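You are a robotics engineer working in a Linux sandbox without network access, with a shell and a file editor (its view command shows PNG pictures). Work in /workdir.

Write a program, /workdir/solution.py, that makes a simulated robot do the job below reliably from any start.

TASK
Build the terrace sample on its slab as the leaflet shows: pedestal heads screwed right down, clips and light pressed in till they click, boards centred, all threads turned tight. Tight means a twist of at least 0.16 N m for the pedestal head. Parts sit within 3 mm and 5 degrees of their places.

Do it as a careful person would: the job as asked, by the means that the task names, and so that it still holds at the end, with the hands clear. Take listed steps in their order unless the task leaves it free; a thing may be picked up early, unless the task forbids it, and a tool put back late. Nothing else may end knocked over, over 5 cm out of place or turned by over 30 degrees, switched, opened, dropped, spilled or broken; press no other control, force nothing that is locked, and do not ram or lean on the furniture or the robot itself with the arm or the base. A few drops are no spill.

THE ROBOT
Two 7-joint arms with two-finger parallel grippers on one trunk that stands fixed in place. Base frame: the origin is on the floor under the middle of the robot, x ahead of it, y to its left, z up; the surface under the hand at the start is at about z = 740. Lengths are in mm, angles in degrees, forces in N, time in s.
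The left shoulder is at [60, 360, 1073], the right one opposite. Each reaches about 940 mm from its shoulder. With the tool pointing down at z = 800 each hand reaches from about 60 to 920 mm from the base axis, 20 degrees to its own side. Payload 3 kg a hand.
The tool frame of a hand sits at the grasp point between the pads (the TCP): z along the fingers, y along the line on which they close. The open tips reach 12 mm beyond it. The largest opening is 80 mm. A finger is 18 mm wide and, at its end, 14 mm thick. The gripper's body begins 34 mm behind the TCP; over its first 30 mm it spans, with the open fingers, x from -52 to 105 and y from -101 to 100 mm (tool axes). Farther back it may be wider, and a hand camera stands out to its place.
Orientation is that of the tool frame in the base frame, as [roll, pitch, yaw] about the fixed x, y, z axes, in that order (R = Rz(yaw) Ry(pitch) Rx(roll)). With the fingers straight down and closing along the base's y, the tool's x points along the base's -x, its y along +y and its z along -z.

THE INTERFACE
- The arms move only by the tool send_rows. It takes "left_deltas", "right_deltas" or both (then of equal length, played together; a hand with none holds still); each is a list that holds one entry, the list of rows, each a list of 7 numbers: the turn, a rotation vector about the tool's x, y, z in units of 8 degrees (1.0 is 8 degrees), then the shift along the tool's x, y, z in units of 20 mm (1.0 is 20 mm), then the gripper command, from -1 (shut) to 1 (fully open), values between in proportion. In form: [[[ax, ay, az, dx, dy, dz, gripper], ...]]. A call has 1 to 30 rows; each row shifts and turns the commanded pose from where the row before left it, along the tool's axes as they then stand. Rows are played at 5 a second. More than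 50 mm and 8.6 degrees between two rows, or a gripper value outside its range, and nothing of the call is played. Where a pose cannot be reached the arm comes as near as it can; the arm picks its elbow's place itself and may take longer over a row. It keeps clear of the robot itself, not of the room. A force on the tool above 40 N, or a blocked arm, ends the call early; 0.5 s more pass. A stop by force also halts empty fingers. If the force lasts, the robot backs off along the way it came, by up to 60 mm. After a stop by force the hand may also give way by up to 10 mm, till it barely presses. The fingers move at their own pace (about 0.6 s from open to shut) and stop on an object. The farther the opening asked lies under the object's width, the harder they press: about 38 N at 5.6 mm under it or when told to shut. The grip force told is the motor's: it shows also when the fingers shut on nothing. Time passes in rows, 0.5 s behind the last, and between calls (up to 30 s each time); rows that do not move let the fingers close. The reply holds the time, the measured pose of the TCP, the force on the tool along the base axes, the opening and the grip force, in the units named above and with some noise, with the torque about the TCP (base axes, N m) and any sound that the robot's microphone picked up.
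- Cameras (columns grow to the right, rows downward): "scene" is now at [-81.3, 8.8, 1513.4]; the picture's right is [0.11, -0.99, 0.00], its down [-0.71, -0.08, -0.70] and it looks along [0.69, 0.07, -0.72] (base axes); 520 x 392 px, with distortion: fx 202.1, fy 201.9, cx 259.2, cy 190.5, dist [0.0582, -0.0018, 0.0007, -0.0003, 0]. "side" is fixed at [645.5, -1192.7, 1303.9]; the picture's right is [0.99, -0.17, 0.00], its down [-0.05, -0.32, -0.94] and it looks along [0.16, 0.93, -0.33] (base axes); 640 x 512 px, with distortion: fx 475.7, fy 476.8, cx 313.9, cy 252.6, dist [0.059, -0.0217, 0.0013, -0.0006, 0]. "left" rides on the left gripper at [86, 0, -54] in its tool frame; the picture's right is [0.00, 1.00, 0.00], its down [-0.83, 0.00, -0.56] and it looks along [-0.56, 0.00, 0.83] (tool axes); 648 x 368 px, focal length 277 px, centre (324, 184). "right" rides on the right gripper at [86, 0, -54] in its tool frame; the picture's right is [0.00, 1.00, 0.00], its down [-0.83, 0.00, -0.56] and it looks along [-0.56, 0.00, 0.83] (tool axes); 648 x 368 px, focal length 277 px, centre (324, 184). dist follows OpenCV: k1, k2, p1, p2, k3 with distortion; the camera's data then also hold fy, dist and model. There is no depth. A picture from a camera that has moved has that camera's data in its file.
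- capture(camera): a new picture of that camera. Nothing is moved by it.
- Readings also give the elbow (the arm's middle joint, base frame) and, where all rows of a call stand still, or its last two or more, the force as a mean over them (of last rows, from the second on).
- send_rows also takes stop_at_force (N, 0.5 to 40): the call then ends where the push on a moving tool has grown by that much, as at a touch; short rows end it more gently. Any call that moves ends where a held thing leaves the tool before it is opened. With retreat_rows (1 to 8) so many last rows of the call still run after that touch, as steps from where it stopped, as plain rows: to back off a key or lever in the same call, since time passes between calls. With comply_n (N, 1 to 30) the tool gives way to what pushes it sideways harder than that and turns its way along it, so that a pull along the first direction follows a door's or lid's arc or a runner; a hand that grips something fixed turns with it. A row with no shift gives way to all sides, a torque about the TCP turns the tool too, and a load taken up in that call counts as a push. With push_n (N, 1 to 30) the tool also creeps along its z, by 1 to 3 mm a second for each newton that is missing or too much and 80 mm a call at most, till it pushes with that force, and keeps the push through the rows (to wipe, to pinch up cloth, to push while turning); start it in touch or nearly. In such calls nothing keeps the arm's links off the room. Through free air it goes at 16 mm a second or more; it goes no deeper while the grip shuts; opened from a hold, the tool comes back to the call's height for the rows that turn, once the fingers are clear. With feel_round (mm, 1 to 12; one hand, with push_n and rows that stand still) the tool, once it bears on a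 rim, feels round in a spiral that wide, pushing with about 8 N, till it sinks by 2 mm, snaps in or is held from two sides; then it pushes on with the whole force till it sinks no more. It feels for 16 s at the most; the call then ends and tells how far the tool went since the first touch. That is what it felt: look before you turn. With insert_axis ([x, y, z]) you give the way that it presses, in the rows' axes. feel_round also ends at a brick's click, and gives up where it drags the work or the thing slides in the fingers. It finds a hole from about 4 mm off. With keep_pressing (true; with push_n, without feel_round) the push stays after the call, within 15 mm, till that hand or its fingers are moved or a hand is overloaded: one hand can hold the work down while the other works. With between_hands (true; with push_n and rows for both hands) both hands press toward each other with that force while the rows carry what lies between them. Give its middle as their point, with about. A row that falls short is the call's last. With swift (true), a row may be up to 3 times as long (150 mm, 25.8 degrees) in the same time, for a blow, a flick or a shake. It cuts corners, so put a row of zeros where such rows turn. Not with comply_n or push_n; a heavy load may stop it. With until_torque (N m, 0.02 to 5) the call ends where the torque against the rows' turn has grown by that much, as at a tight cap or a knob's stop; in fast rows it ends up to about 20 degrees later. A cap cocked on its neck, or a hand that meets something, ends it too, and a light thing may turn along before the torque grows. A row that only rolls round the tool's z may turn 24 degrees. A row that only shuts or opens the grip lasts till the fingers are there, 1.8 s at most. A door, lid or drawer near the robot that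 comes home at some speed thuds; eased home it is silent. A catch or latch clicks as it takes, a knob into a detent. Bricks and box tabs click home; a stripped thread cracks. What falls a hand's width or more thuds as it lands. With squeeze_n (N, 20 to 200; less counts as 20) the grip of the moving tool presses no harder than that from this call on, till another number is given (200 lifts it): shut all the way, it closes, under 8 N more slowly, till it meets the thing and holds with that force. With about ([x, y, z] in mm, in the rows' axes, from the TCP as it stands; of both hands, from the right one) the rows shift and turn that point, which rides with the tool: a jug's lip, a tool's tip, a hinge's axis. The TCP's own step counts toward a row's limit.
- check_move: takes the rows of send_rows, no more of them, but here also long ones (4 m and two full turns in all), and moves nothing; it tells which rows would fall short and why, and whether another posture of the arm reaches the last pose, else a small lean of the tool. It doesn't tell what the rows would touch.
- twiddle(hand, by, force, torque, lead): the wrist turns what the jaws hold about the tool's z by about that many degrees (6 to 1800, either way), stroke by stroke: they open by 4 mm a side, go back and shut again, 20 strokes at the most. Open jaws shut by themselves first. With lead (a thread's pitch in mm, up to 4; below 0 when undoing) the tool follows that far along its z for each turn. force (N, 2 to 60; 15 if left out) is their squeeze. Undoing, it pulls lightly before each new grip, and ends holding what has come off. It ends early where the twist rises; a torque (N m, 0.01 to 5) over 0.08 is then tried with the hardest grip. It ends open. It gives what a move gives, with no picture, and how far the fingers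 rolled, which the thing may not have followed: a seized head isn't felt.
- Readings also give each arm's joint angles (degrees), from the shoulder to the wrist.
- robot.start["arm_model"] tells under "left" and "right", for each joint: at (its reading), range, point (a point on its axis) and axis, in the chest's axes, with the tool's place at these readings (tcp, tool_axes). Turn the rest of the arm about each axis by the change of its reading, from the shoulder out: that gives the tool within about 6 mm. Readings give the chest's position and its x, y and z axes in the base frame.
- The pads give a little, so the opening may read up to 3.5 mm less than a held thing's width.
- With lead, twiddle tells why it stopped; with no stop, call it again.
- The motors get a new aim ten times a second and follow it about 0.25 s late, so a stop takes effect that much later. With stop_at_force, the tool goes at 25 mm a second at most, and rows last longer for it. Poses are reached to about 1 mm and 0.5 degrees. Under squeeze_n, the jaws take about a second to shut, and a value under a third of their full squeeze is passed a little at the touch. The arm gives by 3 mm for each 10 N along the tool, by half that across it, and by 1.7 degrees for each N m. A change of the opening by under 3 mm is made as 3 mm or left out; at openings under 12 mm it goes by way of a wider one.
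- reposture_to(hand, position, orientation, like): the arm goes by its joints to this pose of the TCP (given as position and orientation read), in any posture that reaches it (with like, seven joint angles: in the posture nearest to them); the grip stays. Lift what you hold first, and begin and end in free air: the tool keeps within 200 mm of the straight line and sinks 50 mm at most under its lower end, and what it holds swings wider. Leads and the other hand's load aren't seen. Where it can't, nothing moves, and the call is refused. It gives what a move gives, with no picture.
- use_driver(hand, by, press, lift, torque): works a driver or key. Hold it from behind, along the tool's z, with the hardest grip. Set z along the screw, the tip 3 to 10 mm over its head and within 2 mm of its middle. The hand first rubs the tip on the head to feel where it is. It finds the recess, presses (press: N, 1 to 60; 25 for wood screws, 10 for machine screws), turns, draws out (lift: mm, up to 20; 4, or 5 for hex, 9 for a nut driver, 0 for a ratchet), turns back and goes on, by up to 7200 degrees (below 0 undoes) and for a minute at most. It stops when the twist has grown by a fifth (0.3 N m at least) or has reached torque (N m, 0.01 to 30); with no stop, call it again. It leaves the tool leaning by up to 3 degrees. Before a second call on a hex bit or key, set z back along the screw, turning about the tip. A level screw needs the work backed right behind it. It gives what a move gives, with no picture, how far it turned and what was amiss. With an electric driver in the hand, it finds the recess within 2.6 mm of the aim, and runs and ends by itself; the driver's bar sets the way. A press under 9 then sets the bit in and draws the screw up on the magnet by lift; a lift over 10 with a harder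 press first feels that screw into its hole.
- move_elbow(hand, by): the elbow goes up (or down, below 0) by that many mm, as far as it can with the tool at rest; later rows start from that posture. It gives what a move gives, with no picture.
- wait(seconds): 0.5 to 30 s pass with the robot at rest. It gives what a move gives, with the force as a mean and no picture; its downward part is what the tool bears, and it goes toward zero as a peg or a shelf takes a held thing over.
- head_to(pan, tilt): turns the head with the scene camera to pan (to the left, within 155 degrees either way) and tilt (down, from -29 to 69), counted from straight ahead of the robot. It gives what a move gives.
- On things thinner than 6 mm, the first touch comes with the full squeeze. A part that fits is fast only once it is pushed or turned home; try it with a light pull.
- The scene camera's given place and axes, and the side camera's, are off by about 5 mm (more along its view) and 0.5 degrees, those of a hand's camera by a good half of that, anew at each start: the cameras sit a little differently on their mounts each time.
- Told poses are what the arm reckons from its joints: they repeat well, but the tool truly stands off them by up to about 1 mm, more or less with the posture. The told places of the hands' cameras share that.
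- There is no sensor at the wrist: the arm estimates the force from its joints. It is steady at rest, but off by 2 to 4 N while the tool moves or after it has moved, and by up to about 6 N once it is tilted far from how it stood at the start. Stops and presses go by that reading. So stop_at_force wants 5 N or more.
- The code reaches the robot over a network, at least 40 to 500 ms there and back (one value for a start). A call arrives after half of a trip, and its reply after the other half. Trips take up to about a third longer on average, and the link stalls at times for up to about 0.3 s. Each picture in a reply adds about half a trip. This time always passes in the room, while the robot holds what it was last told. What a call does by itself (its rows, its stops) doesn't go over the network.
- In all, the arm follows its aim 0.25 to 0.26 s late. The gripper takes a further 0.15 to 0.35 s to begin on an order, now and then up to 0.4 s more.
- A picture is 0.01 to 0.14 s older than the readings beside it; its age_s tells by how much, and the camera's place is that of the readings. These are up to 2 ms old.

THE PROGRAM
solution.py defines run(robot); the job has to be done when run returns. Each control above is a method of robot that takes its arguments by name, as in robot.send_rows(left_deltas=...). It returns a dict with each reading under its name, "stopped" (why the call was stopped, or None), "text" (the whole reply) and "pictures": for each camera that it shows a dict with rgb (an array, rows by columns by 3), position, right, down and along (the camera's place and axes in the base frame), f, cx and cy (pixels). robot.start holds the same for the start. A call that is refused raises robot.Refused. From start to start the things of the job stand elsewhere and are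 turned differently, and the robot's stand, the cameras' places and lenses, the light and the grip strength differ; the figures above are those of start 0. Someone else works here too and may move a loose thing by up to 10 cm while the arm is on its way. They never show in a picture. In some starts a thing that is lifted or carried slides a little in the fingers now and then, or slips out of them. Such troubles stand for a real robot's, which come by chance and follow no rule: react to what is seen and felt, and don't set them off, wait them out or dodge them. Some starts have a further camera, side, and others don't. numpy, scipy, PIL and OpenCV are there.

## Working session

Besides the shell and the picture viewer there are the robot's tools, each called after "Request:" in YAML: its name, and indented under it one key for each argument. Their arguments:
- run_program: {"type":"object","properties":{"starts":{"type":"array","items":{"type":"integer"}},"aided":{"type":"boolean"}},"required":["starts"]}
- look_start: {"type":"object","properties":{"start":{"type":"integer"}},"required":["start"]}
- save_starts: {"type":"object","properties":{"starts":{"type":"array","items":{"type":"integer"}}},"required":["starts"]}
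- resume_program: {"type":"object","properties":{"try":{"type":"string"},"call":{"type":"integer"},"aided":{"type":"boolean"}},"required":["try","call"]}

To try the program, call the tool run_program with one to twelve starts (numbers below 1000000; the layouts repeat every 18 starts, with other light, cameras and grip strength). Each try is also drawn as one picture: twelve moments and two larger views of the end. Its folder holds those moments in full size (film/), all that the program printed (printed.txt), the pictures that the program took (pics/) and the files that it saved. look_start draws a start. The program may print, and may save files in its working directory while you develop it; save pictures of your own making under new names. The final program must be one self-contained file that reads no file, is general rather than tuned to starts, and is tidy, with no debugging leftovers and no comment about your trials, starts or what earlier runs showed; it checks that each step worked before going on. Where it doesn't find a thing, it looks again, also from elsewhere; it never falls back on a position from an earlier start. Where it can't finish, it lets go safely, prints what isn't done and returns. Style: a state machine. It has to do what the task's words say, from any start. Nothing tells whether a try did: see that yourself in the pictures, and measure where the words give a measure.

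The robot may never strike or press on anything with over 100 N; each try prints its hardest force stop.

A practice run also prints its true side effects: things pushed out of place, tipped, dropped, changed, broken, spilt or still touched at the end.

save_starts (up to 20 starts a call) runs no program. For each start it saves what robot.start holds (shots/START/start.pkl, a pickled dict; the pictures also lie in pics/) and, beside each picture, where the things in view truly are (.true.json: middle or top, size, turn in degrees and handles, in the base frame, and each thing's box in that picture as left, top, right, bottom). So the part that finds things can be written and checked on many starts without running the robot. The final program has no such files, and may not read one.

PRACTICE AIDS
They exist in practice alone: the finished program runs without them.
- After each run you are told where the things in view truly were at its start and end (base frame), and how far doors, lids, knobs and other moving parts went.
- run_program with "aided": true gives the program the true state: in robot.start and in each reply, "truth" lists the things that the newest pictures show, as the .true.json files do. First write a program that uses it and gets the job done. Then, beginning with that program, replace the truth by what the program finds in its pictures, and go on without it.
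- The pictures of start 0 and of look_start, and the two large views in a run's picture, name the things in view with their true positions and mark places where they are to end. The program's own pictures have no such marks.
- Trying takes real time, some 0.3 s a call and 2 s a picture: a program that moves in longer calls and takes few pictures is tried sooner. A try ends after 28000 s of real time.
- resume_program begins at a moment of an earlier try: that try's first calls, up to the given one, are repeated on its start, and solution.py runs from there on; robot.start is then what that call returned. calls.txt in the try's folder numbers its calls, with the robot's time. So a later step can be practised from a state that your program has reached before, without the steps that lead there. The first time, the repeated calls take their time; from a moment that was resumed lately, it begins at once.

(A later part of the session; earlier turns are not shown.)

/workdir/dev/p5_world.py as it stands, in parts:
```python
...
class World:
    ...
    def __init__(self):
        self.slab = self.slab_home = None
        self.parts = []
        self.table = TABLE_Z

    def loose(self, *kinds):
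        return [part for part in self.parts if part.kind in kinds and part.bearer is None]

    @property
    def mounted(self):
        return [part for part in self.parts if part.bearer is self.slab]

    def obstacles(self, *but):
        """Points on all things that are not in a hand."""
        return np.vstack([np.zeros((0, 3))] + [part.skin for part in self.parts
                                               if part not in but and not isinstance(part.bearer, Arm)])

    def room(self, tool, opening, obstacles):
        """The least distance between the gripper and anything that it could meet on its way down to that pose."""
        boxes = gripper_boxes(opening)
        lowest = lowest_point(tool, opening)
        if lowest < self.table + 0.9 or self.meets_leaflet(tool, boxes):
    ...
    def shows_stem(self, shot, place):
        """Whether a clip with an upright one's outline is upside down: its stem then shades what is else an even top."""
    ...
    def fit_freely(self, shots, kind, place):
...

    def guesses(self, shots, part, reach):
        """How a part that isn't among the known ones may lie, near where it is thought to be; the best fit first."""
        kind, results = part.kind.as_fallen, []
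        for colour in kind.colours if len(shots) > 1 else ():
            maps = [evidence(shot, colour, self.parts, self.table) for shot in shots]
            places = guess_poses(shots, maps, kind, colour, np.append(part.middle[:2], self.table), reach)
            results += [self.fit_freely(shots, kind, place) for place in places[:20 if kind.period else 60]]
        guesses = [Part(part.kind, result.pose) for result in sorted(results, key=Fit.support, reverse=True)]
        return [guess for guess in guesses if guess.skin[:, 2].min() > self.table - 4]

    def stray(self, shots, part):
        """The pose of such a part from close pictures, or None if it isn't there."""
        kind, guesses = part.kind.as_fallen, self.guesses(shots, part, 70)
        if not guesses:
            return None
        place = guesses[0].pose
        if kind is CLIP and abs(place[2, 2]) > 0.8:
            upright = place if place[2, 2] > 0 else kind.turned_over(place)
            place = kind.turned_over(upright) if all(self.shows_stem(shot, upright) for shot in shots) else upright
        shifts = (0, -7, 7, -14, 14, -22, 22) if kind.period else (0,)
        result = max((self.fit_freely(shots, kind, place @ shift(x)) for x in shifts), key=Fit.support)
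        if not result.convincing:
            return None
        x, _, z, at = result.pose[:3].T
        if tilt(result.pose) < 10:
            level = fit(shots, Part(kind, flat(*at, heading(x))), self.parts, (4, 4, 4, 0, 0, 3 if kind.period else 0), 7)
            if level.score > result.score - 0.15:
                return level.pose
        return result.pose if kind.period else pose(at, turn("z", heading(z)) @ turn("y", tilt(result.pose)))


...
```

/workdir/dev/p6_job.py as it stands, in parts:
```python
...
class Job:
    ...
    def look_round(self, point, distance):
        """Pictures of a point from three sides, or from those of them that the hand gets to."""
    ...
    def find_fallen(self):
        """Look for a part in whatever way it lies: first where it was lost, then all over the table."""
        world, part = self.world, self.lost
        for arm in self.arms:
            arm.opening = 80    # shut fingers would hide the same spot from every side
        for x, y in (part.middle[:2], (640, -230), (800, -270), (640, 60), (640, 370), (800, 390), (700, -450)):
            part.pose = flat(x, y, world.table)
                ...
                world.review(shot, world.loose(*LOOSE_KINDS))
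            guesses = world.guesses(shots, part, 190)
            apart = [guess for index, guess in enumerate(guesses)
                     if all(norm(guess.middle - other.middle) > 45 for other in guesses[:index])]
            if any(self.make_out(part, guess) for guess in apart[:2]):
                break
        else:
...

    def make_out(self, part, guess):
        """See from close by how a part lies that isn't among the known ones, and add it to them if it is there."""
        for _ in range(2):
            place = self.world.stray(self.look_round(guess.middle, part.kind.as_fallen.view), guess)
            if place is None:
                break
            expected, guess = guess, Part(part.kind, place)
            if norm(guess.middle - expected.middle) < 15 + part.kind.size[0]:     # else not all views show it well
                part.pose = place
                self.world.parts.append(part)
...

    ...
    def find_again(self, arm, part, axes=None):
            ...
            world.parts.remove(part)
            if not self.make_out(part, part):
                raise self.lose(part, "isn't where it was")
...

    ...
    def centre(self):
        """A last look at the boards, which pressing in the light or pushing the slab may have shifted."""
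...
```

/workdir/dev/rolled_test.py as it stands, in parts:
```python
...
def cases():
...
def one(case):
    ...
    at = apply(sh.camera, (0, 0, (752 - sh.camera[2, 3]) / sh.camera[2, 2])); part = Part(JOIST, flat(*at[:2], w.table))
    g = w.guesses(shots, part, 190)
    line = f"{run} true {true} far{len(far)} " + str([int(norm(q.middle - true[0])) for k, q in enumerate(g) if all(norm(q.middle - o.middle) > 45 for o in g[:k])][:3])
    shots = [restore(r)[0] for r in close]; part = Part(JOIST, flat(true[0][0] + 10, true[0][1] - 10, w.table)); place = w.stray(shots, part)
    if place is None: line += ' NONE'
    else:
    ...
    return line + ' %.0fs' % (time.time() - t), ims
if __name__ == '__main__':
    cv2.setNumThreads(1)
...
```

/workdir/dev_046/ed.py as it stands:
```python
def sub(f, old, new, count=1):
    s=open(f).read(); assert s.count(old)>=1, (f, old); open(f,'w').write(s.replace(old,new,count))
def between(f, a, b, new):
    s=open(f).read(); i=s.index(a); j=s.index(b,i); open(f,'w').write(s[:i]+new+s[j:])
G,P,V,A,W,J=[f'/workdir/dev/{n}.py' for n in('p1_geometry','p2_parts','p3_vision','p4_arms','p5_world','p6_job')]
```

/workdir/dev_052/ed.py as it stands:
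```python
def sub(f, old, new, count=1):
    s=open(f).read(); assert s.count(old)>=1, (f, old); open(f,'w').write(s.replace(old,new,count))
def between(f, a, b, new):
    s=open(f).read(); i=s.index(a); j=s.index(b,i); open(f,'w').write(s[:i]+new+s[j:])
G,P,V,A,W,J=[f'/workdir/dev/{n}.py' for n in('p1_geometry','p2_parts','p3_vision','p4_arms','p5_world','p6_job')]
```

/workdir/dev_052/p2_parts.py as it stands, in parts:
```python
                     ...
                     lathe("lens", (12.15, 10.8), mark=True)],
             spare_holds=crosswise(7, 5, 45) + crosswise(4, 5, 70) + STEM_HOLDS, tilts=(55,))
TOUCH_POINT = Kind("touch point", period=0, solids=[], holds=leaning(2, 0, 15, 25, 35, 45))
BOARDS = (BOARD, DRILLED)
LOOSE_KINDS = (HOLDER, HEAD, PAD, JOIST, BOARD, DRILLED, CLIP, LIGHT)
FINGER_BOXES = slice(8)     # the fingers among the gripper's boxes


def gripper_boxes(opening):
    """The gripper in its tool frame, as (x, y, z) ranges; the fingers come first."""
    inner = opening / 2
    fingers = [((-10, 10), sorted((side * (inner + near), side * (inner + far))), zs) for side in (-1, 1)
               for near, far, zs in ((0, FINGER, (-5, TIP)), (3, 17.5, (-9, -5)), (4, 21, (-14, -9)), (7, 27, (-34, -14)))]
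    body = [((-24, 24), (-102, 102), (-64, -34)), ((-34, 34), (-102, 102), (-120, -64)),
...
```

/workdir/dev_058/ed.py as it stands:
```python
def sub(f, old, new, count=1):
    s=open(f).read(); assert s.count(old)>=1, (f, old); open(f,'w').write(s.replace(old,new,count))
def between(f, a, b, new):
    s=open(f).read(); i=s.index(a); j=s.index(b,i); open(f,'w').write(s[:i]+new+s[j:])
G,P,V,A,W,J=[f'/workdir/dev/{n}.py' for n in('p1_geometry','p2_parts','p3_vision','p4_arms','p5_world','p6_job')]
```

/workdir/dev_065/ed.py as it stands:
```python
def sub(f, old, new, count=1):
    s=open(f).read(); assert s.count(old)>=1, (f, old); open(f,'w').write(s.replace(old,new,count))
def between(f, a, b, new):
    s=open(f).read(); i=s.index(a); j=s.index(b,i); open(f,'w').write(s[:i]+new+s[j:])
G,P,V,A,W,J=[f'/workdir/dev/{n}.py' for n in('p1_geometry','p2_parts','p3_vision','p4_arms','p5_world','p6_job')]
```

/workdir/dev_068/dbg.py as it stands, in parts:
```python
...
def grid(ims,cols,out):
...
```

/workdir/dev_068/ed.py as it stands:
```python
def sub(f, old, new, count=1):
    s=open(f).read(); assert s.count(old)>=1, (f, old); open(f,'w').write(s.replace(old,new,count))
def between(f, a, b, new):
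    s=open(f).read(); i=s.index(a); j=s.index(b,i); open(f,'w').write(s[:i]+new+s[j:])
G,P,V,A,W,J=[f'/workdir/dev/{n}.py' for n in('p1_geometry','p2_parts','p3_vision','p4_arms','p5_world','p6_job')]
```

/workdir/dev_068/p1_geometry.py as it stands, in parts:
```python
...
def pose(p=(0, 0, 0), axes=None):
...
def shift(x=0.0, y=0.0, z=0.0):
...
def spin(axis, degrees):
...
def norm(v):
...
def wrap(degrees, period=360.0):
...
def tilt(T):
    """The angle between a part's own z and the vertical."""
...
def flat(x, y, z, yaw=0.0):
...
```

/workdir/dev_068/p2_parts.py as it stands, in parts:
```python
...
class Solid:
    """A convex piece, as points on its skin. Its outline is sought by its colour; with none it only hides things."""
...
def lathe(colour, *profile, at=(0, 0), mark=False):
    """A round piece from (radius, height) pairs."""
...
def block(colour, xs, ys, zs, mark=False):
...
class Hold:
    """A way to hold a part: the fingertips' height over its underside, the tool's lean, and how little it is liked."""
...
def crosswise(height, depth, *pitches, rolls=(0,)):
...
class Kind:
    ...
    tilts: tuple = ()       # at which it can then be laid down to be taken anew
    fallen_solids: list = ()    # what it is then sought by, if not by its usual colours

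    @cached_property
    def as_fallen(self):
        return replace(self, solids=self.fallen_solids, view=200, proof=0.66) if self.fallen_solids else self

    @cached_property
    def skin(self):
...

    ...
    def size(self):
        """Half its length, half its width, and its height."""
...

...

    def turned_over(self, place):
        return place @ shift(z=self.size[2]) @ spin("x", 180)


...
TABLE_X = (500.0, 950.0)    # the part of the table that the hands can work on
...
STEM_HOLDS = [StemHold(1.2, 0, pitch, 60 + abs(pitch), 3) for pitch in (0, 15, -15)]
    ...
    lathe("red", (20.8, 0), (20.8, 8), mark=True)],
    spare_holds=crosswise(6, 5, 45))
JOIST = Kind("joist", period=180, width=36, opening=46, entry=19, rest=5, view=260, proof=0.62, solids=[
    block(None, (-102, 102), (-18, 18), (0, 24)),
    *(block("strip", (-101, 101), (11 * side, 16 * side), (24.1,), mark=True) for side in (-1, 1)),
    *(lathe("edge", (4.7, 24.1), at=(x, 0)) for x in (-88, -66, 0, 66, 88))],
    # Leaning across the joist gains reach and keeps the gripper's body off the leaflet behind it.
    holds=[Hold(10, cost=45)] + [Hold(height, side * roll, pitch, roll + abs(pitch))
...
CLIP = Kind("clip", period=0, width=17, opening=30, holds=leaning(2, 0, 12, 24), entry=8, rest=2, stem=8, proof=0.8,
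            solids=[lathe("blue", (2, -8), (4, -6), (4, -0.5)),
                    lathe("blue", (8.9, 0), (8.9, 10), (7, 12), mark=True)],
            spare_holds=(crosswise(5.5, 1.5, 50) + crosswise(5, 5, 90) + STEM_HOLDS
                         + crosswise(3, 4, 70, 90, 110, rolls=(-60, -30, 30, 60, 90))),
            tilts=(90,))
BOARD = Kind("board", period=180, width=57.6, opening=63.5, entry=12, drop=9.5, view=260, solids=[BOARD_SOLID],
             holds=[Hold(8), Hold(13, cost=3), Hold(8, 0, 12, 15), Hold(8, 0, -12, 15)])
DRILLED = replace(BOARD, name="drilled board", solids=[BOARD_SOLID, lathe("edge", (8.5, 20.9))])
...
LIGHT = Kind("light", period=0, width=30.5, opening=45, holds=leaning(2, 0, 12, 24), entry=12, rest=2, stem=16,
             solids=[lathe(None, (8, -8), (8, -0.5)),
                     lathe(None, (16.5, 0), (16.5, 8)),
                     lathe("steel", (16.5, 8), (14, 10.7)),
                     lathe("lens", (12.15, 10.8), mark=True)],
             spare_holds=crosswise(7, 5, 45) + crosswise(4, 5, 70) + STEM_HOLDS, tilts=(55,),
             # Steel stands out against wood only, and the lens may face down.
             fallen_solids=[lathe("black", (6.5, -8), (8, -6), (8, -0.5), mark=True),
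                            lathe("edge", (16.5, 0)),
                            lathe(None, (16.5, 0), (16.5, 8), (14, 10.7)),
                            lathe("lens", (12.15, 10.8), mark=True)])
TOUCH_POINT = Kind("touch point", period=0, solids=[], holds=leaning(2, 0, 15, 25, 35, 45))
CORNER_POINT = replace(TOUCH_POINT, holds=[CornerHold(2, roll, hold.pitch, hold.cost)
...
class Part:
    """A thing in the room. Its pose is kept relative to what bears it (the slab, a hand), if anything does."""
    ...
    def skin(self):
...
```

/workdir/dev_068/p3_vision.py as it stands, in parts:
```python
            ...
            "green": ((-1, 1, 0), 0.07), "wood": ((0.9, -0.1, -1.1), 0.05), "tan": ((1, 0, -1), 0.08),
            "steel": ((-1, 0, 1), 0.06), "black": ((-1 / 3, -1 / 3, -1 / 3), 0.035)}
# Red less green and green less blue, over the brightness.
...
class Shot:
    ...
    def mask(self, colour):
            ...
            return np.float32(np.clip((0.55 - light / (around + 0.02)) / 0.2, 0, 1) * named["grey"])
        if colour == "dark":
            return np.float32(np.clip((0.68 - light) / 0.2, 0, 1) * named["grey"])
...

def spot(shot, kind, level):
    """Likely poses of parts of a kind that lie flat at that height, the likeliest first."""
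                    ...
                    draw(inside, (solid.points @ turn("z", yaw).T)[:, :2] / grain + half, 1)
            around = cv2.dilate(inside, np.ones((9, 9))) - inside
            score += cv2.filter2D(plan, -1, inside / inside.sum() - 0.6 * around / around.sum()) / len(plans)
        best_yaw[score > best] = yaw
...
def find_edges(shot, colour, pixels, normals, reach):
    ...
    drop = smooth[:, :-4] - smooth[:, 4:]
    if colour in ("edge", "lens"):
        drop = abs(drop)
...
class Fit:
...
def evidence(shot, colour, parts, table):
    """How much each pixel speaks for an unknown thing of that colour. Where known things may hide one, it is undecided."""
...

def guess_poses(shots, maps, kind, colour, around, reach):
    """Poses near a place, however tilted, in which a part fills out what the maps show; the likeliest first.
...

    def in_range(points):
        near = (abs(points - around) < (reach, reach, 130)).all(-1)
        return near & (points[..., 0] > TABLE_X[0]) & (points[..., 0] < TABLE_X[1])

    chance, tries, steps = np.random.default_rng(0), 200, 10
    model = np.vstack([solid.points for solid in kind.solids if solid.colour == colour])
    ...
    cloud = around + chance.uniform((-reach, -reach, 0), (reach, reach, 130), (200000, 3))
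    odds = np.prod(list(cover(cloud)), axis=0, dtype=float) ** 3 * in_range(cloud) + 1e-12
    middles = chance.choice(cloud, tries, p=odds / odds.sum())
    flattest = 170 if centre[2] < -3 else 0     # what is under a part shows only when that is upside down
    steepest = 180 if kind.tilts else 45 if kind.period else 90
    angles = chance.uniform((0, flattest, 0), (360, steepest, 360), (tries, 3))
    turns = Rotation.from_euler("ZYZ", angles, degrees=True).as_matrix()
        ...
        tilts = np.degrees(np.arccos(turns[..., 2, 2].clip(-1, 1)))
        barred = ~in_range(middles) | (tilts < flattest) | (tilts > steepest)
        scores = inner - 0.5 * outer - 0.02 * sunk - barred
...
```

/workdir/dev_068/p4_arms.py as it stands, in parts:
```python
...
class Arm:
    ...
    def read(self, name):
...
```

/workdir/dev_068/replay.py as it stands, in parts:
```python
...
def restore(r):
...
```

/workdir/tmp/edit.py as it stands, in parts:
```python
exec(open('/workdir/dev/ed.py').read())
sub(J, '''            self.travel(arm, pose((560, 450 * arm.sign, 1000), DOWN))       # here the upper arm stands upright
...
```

View /workdir/tmp/v.png

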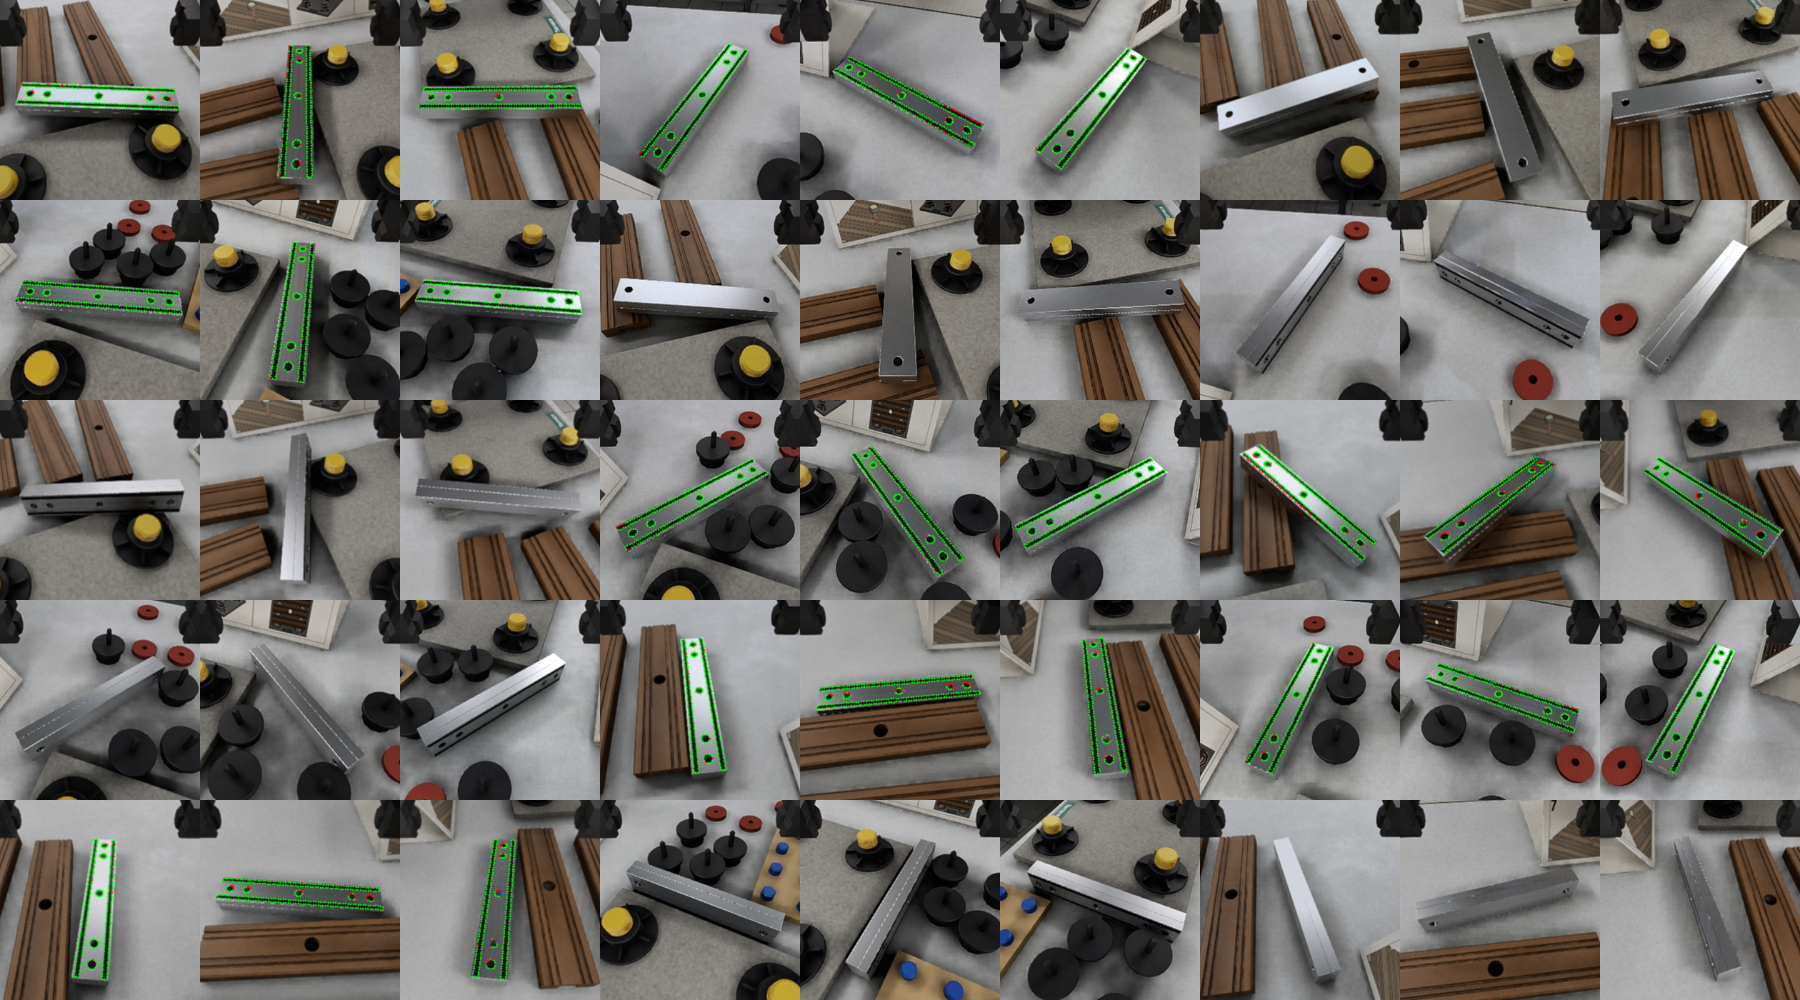

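```bash
cd /workdir && python3 - <<'E'
exec(open('/workdir/dev/ed.py').read())
sub(P,'''    fallen_solids: list = ()    # what it is then sought by, if not by its usual colours

    @cached_property
    def as_fallen(self):
        return replace(self, solids=self.fallen_solids, view=200, proof=0.66) if self.fallen_solids else self

''','''    slants: tuple = (0, 180)    # between which tilts it is sought when it has fallen

''')
sub(P,'''    spare_holds=crosswise(6, 5, 45))''','''    spare_holds=crosswise(6, 5, 45), slants=(0, 90))''')
sub(P,'''rest=5, view=260, proof=0.62, solids=[''','''rest=5, view=260, proof=0.62, slants=(0, 45), solids=[''')
sub(P,'''Hold(8, 0, 12, 15), Hold(8, 0, -12, 15)])''','''Hold(8, 0, 12, 15), Hold(8, 0, -12, 15)], slants=(0, 45))''')
sub(P,''' + STEM_HOLDS, tilts=(55,),
             # Steel stands out against wood only, and the lens may face down.
             fallen_solids=[lathe("black", (6.5, -8), (8, -6), (8, -0.5), mark=True),
                            lathe("edge", (16.5, 0)),
                            lathe(None, (16.5, 0), (16.5, 8), (14, 10.7)),
                            lathe("lens", (12.15, 10.8), mark=True)])
''',''' + STEM_HOLDS, tilts=(55,))
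# What a fallen part is sought as. Steel stands out against wood only, and a lens or a joist's strips may face away.
STRAY_LIGHT = replace(LIGHT, view=200, proof=0.66, solids=[
    lathe("black", (6.5, -8), (8, -6), (8, -0.5), mark=True),
    lathe("edge", (16.5, 0)),
    lathe(None, (16.5, 0), (16.5, 8), (14, 10.7)),
    lathe("lens", (12.15, 10.8), mark=True)])
BARE_JOIST = replace(JOIST, proof=0.5, slants=(90, 180), solids=[
    Solid(np.array(list(itertools.product(range(-102, 103, 6), (-18, 18), (0, 24)))), "rim", mark=True),
    *(block("edge", (-102, 102), (-18, 18), (z,)) for z in (-0.1, 24.1))])
GUISES = {LIGHT: (STRAY_LIGHT,), JOIST: (JOIST, BARE_JOIST)}
''')
sub(P,'''    @property
    def turns(self):''','''    @property
    def guises(self):
        return GUISES.get(self, (self,))

    @property
    def turns(self):''')
sub(V,'''"black": ((-1 / 3, -1 / 3, -1 / 3), 0.035)}''','''"black": ((-1 / 3, -1 / 3, -1 / 3), 0.035), "rim": ((1 / 3, 1 / 3, 1 / 3), 0.04)}''')
sub(V,'''        if colour == "dark":''','''        if colour == "rim":
            step = cv2.morphologyEx(light, cv2.MORPH_GRADIENT, np.ones((3, 3)))
            return np.float32(np.clip((step - 0.03) / 0.06, 0, 1) * named["grey"])
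        if colour == "dark":''')
sub(V,'''    if colour in ("edge", "lens"):''','''    if colour in ("edge", "rim", "lens"):''')
sub(V,'''    flattest = 170 if centre[2] < -3 else 0     # what is under a part shows only when that is upside down
    steepest = 180 if kind.tilts else 45 if kind.period else 90
''','''    flattest, steepest = (170, 180) if centre[2] < -3 else kind.slants      # a stem shows whole only when it is on top
''')
s=open(W).read()
a=s.index("    def guesses("); b=s.index("        x, _, z, at = result.pose[:3].T")
s=s[:a]+'''    def guesses(self, shots, guises, near, reach):
        """How a part that isn't among the known ones may lie near a point; the best fit first."""
        results = []
        for kind in guises if len(shots) > 1 else ():
            for colour in kind.colours:
                maps = [evidence(shot, colour, self.parts, self.table) for shot in shots]
                places = guess_poses(shots, maps, kind, colour, np.append(near[:2], self.table), reach)
                results += [self.fit_freely(shots, kind, place) for place in places[:20 if kind.period else 60]]
        guesses = [Part(result.kind, result.pose) for result in sorted(results, key=Fit.support, reverse=True)]
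        return [guess for guess in guesses if guess.skin[:, 2].min() > self.table - 4]

    def best_fit(self, shots, guess):
        """The best fit among a guess and the poses that look much like it."""
        kind, place = guess.kind, guess.pose
        if kind is CLIP and abs(place[2, 2]) > 0.8:
            upright = place if place[2, 2] > 0 else kind.turned_over(place)
            place = kind.turned_over(upright) if all(self.shows_stem(shot, upright) for shot in shots) else upright
        shifts = (0, -7, 7, -14, 14, -22, 22) if kind.period else (0,)
        return max((self.fit_freely(shots, kind, place @ shift(x)) for x in shifts), key=Fit.support)

    def stray(self, shots, guises, near):
        """The pose of such a part from close pictures, or None if it isn't there."""
        results = (self.best_fit(shots, guess) for guise in guises for guess in self.guesses(shots, [guise], near, 70)[:1])
        result = next((result for result in results if result.convincing), None)
        if result is None:
            return None
        kind = result.kind
'''+s[b:]
open(W,'w').write(s)
sub(J,"guesses = world.guesses(shots, part, 190)","guesses = world.guesses(shots, part.kind.guises, part.middle, 190)")
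sub(J,"if any(self.make_out(part, guess) for guess in apart[:2]):","if any(self.make_out(part, guess.middle) for guess in apart[:2]):")
sub(J,"if not self.make_out(part, part):","if not self.make_out(part, part.middle):")
sub(J,'''    def make_out(self, part, guess):''','''    def make_out(self, part, near):''')
sub(J,'''        for _ in range(2):
            place = self.world.stray(self.look_round(guess.middle, part.kind.as_fallen.view), guess)
            if place is None:
                break
            expected, guess = guess, Part(part.kind, place)
            if norm(guess.middle - expected.middle) < 15 + part.kind.size[0]:     # else not all views show it well
''','''        guises = part.kind.guises
        for _ in range(2):
            place = self.world.stray(self.look_round(near, guises[0].view), guises, near)
            if place is None:
                break
            expected, near = near, Part(part.kind, place).middle
            if norm(near - expected) < 15 + part.kind.size[0]:     # else not all views show it well
''')
s=open('dev/rolled_test.py').read()
s=s.replace("w.guesses(shots, part, 190)","w.guesses(shots, JOIST.guises, part.middle, 190)").replace("w.stray(shots, part)","w.stray(shots, JOIST.guises, part.middle)").replace("'BAR'","'BARE_JOIST'").replace("Pool(6)","Pool(2)")
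open('dev/rolled_test.py','w').write(s)
E
grep -n "as_fallen\|is LIGHT" dev/p*.py; OMP_NUM_THREADS=1 python3 dev/rolled_test.py
```

```text
0 281 true ([728.0, 208.0, 771.0], 71.0, 2) far3 [0, 194, 214] close3 err [-0.3  0.4 -0.7] yaw -0.2 tilt 2 0.99+0.97 0.64+0.83 7s
1 281 true ([883.0, -230.0, 752.0], -19.0, 0) far3 [1, 68, 187] close3 err [-0.5 -0.7 -1.2] yaw 0.3 tilt 0 0.98+0.97 0.57+0.80 7s
2 283 true ([712.0, 257.0, 766.0], -87.0, 172) far3 [215, 236, 216] NONE 9s
3 283 true ([754.0, -109.0, 752.0], -71.0, 0) far3 [8, 208, 70] close3 err [ 0.6 -0.1 -0.2] yaw 0.2 tilt 0 0.99+0.99 0.57+0.88 7s
4 284 true ([750.0, 228.0, 765.0], -106.0, 173) far3 [232, 271, 194] NONE 9s
5 284 true ([875.0, -248.0, 758.0], -19.0, 90) far3 [14, 227, 62] close3 err [ 0.7 -0.4 -0.6] yaw 0.0 tilt 88 0.26+0.25 0.88+0.81 8s
6 285 true ([723.0, 208.0, 771.0], 92.0, 75) far3 [239, 211, 199] NONE 10s
7 285 true ([798.0, -134.0, 752.0], -35.0, 0) far3 [4, 193, 96] close3 err [ 0.1  0.2 -1. ] yaw -0.3 tilt 0 0.99+1.00 0.53+0.83 7s
8 286 true ([805.0, 290.0, 769.0], 38.0, 13) far3 [9, 125, 186] close3 err [-0.1  0.8 -0.2] yaw -1.3 tilt 12 0.96+0.79 0.62+0.63 7s
9 286 true ([791.0, -151.0, 758.0], -34.0, 90) far3 [164, 202, 169] NONE 9s
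10 287 true ([820.0, 352.0, 752.0], 1.0, 0) far3 [5, 216, 296] close3 err [-0.9  0.8 -0.3] yaw -0.3 tilt 0 0.98+0.94 0.74+0.78 7s
11 287 true ([842.0, -178.0, 752.0], -5.0, 0) far3 [18, 194, 172] close3 err [-0.7 -0.1 -0.9] yaw 0.3 tilt 0 1.00+0.98 0.53+0.82 7s
12 290 true ([835.0, 388.0, 752.0], -8.0, 0) far3 [1, 66, 84] close3 err [0.4 0.7 0.3] yaw 0.1 tilt 0 0.98+0.95 0.60+0.75 7s
13 290 true ([707.0, -91.0, 758.0], -87.0, 90) far3 [24, 210, 66] close3 err [0.1 0.2 0.2] yaw -0.0 tilt 160 0.00+0.00 0.72+0.43 9s
14 295 true ([845.0, 354.0, 758.0], 11.0, 90) far3 [226, 175, 155] NONE 8s
```

```bash
cd /workdir && cat > tmp/r1.py <<'E'
import sys; sys.argv=['x']; __name__='x'
exec(open('/workdir/dev/rolled_test.py').read())
ims=[]
for i,(run,far,close,true) in enumerate(cases()):
    if true[2]<45: continue
    shots=[restore(r)[0] for r in close]; w=restore(close[-1])[1]
    best=[]
    for roll in (75,90,105,135,180):
        for pitch in (-7,0,7):
            P=flat(*true[0],true[1]+90)@spin('y',pitch)@spin('x',roll)@shift(z=-12)
            best.append(w.fit_freely(shots,BARE_JOIST,P))
    best.sort(key=Fit.support,reverse=True)
    print(i,true[2],[(round(r.share,2),round(float(r.lengthwise),2),round(tilt(r.pose))) for r in best[:1]+[r for r in best if abs(wrap(tilt(r.pose)-tilt(best[0].pose),180))>35][:1]])
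    if i in (2,6,9,14): ims+=[cv2.resize(np.uint8(255*evidence(sh,'rim',w.parts,w.table))[::-1,::-1],None,fx=.7,fy=.7) for sh in shots]
grid(ims,3,'/workdir/tmp/v.png')
E
python3 tmp/r1.py
```

```text
Traceback (most recent call last):
  File "/workdir/tmp/r1.py", line 2, in <module>
    exec(open('/workdir/dev/rolled_test.py').read())
    ~~~~^^^^^^^^^^^^^^^^^^^^^^^^^^^^^^^^^^^^^^^^^^^^
  File "<string>", line 1, in <module>
  File "<string>", line 3, in <module>
  File "<string>", line 338, in <module>
AttributeError: 'NoneType' object has no attribute '__dict__'. Did you mean: '__dir__'?
```

View /workdir/tmp/v.png

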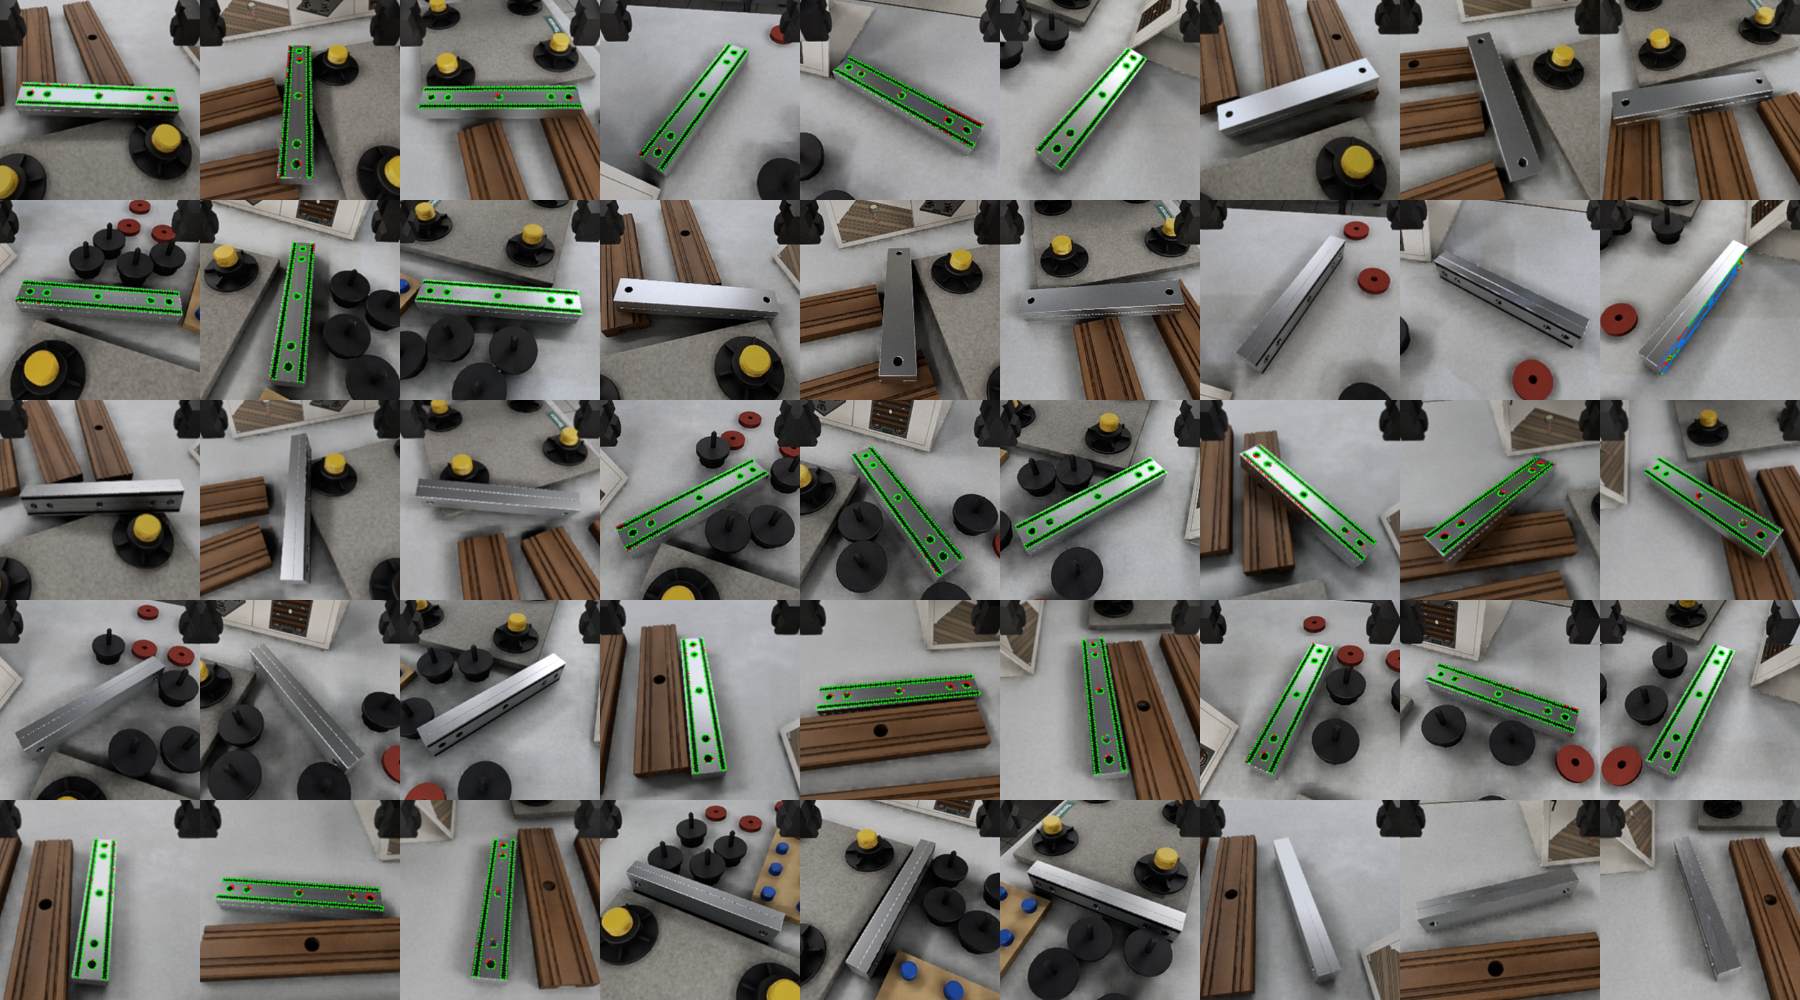

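```bash
cd /workdir && sed -i "s/if __name__ == '__main__':/if 'rolled_test' in sys.argv[0]:/" dev/rolled_test.py && sed -i "s/; __name__='x'//" tmp/r1.py && python3 tmp/r1.py
```

```text
2 172 [(0.87, 0.82, 172), (0.49, 0.43, 68)]
4 173 [(0.94, 0.88, 173), (0.55, 0.25, 62)]
5 90 [(0.89, 0.86, 88), (0.51, 0.44, 177)]
6 75 [(0.22, 0.16, 87), (0.23, 0.12, 132)]
9 90 [(0.83, 0.83, 91), (0.38, 0.46, 143)]
13 90 [(0.86, 0.94, 92), (0.58, 0.48, 132)]
14 90 [(0.84, 0.82, 90), (0.44, 0.4, 126)]
```

View /workdir/tmp/v.png

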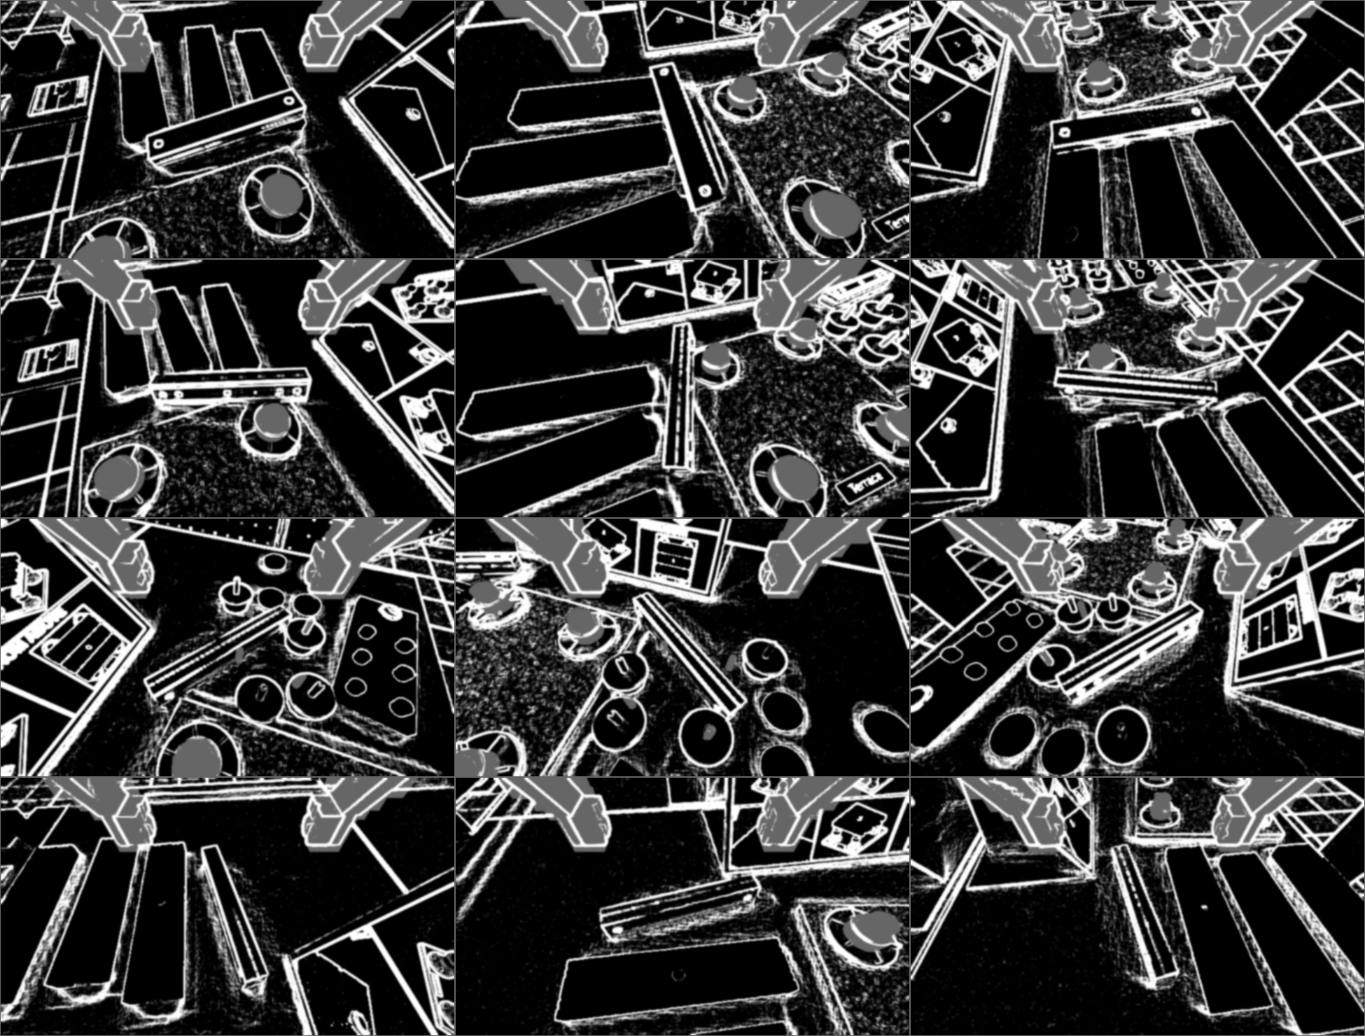

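```bash
cd /workdir && cat > tmp/r2.py <<'E'
import sys; sys.argv=['x']
exec(open('/workdir/dev/rolled_test.py').read())
def face(hw,h):
    return Kind("face",period=180,solids=[*(block("rim",(-102,102),(s*hw-.3,s*hw+.3),(h,),mark=True) for s in (1,-1)),*(block("rim",(s*102-.3,s*102+.3),(-hw,hw),(h,),mark=True) for s in (1,-1))])
F=[(face(18,24),180),(face(12,36),90)]
def one(a):
    i,(run,far,close,true)=a; out=[]
    for rs in (far,close):
        shots=[restore(r)[0] for r in rs]; w=restore(rs[-1])[1]
        ranks=[]
        for k,roll in F:
            for sh in shots:
                ps=[p for p in spot(sh,k,w.table+8) if norm(p[:2,3]-true[0][:2])<190 and 500<p[0,3]<950]
                ranks.append(next((f'{j}/{len(ps)}:{norm(p[:2,3]-true[0][:2]):.0f}' for j,p in enumerate(ps) if norm(p[:2,3]-true[0][:2])<40),f'-/{len(ps)}'))
        out.append(' '.join(ranks))
    return f'{i} {true[2]} '+'  |  '.join(out)
with Pool(2) as p: print('\n'.join(p.map(one,[a for a in enumerate(cases()) if a[1][3][2]>45])))
E
OMP_NUM_THREADS=1 python3 tmp/r2.py
```

```text
2 172 0/7:14 0/4:22 0/3:7 4/6:23 0/5:29 1/4:32  |  0/5:13 0/5:22 0/3:6 0/5:25 -/4 -/5
4 173 0/3:6 0/4:9 0/1:4 -/2 3/4:8 1/2:25  |  0/3:7 1/4:18 0/4:4 0/4:38 -/1 -/2
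5 90 1/2:17 0/2:34 0/2:7 0/2:10 0/2:36 0/2:12  |  0/4:3 1/2:7 0/5:5 0/4:10 0/4:6 0/3:12
6 75 0/4:13 1/2:9 0/3:11 0/4:6 0/3:19 1/3:29  |  1/4:17 0/2:4 0/4:16 0/7:8 1/2:6 1/4:10
9 90 0/3:8 -/0 0/2:3 0/3:7 0/3:12 0/4:7  |  1/3:4 0/5:6 0/2:3 0/4:6 0/5:10 0/4:9
13 90 0/2:15 0/3:17 0/4:5 0/3:35 0/3:11 0/6:5  |  0/3:15 0/3:27 0/5:9 0/5:7 0/4:9 0/5:8
14 90 0/2:8 0/1:30 -/1 0/3:10 0/1:8 0/2:8  |  0/3:5 -/0 0/3:32 0/2:8 0/2:6 0/5:12
```

```bash
cd /workdir && python3 - <<'E'
exec(open('/workdir/dev/ed.py').read())
sub(P,'''BARE_JOIST = replace(JOIST, proof=0.5, slants=(90, 180), solids=[
    Solid(np.array(list(itertools.product(range(-102, 103, 6), (-18, 18), (0, 24)))), "rim", mark=True),
''','''BARE_JOIST = replace(JOIST, proof=0.74, solids=[
    block("rim", (-102, 102), (-18, 18), (0, 24), mark=True),
''')
sub(P,'''    def turned_over(self, place):
        return place @ shift(z=self.size[2]) @ spin("x", 180)
''','''    def turned_over(self, place, degrees=180):
        return place @ shift(z=self.size[2] / 2) @ spin("x", degrees) @ shift(z=-self.size[2] / 2)
''')
sub(V,'''            around = cv2.dilate(inside, np.ones((9, 9))) - inside
''','''            if colour == "rim":
                inside -= cv2.erode(inside, np.ones((3, 3)))
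            around = cv2.dilate(inside, np.ones((9, 9))) - inside
''')
sub(V,'''    def in_range(points):
        near = (abs(points - around) < (reach, reach, 130)).all(-1)
        return near & (points[..., 0] > TABLE_X[0]) & (points[..., 0] < TABLE_X[1])

''','')
sub(V,'''def guess_poses(''','''def in_range(points, around, reach):
    near = (abs(points - around) < (reach, reach, 130)).all(-1)
    return near & (points[..., 0] > TABLE_X[0]) & (points[..., 0] < TABLE_X[1])


def guess_bars(shots, around, reach):
    """Poses near a place in which a joist may lie on its side or upside down."""
    for shot, rise in itertools.product(shots, (0, 9, 18)):
        places = [place for place in spot(shot, BARE_JOIST, around[2] + rise) if in_range(place[:3, 3], around, reach)]
        yield from (JOIST.turned_over(place, roll) for place in places[:2] for roll in (90, 180))


def guess_poses(''')
sub(V,"in_range(cloud)","in_range(cloud, around, reach)")
sub(V,"~in_range(middles)","~in_range(middles, around, reach)")
sub(W,'''        results = []
        for kind in guises if len(shots) > 1 else ():
            for colour in kind.colours:
                maps = [evidence(shot, colour, self.parts, self.table) for shot in shots]
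                places = guess_poses(shots, maps, kind, colour, np.append(near[:2], self.table), reach)
                results += [self.fit_freely(shots, kind, place) for place in places[:20 if kind.period else 60]]
''','''        around = np.append(near[:2], self.table)
        results = [self.fit_freely(shots, kind, place) for kind in guises if len(shots) > 1
                   for place in self.likely_poses(shots, kind, around, reach)]
''')
sub(W,'''    def guesses(''','''    def likely_poses(self, shots, kind, around, reach):
        if kind is BARE_JOIST:
            yield from guess_bars(shots, around, reach)
            return
        for colour in kind.colours:
            maps = [evidence(shot, colour, self.parts, self.table) for shot in shots]
            yield from guess_poses(shots, maps, kind, colour, around, reach)[:20 if kind.period else 60]

    def guesses(''')
E
OMP_NUM_THREADS=1 python3 dev/rolled_test.py
```

```text
0 281 true ([728.0, 208.0, 771.0], 71.0, 2) far3 [1, 165, 127] close3 err [-0.3  0.4 -0.7] yaw -0.2 tilt 2 0.99+0.97 0.64+0.83 11s
1 281 true ([883.0, -230.0, 752.0], -19.0, 0) far3 [1, 234, 272] close3 err [-0.5 -0.7 -1.2] yaw 0.3 tilt 0 0.98+0.97 0.58+0.80 11s
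2 283 true ([712.0, 257.0, 766.0], -87.0, 172) far3 [17, 239, 154] close3 err [-0.4 -0.3 -0.8] yaw 0.1 tilt 172 0.00+0.00 0.88+0.82 18s
3 283 true ([754.0, -109.0, 752.0], -71.0, 0) far3 [0, 68, 109] close3 err [ 0.6 -0.1 -0.2] yaw 0.2 tilt 0 0.99+0.99 0.57+0.88 12s
4 284 true ([750.0, 228.0, 765.0], -106.0, 173) far3 [8, 211, 153] close3 err [-1.   1.  -1.4] yaw -0.4 tilt 173 0.00+0.00 0.93+0.88 18s
5 284 true ([875.0, -248.0, 758.0], -19.0, 90) far3 [17, 237, 230] close3 err [ 0.7 -0.4 -0.6] yaw 0.0 tilt 88 0.27+0.00 0.88+0.84 15s
6 285 true ([723.0, 208.0, 771.0], 92.0, 75) far3 [5, 174, 219] close3 err [ 0.6  1.6 -0.8] yaw -21.8 tilt 78 0.62+0.86 0.83+0.77 17s
7 285 true ([798.0, -134.0, 752.0], -35.0, 0) far3 [1, 154, 122] close3 err [ 0.1  0.2 -1. ] yaw -0.3 tilt 0 0.99+1.00 0.53+0.83 11s
8 286 true ([805.0, 290.0, 769.0], 38.0, 13) far3 [9, 144, 77] close3 err [-0.1  0.8 -0.2] yaw -1.3 tilt 12 0.96+0.79 0.62+0.63 11s
9 286 true ([791.0, -151.0, 758.0], -34.0, 90) far3 [2, 172, 192] close3 err [-0.4  1.7 -0.6] yaw 0.5 tilt 91 0.99+0.86 0.81+0.83 17s
10 287 true ([820.0, 352.0, 752.0], 1.0, 0) far3 [2, 137, 193] close3 err [-0.9  0.8 -0.3] yaw -0.3 tilt 0 0.98+0.94 0.74+0.78 11s
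11 287 true ([842.0, -178.0, 752.0], -5.0, 0) far3 [1, 201, 137] close3 err [-0.7 -0.1 -0.9] yaw 0.3 tilt 0 1.00+0.98 0.53+0.82 10s
12 290 true ([835.0, 388.0, 752.0], -8.0, 0) far3 [1, 66, 75] close3 err [0.4 0.7 0.3] yaw 0.1 tilt 0 0.98+0.95 0.60+0.75 11s
13 290 true ([707.0, -91.0, 758.0], -87.0, 90) far3 [1, 221, 164] close3 err [-0.1  3.1 -1.4] yaw 0.1 tilt 96 0.38+0.45 0.81+0.60 17s
14 295 true ([845.0, 354.0, 758.0], 11.0, 90) far3 [0, 235, 205] close3 err [-0.1  0.5 -0.4] yaw -0.1 tilt 90 0.18+0.31 0.83+0.81 16s
```

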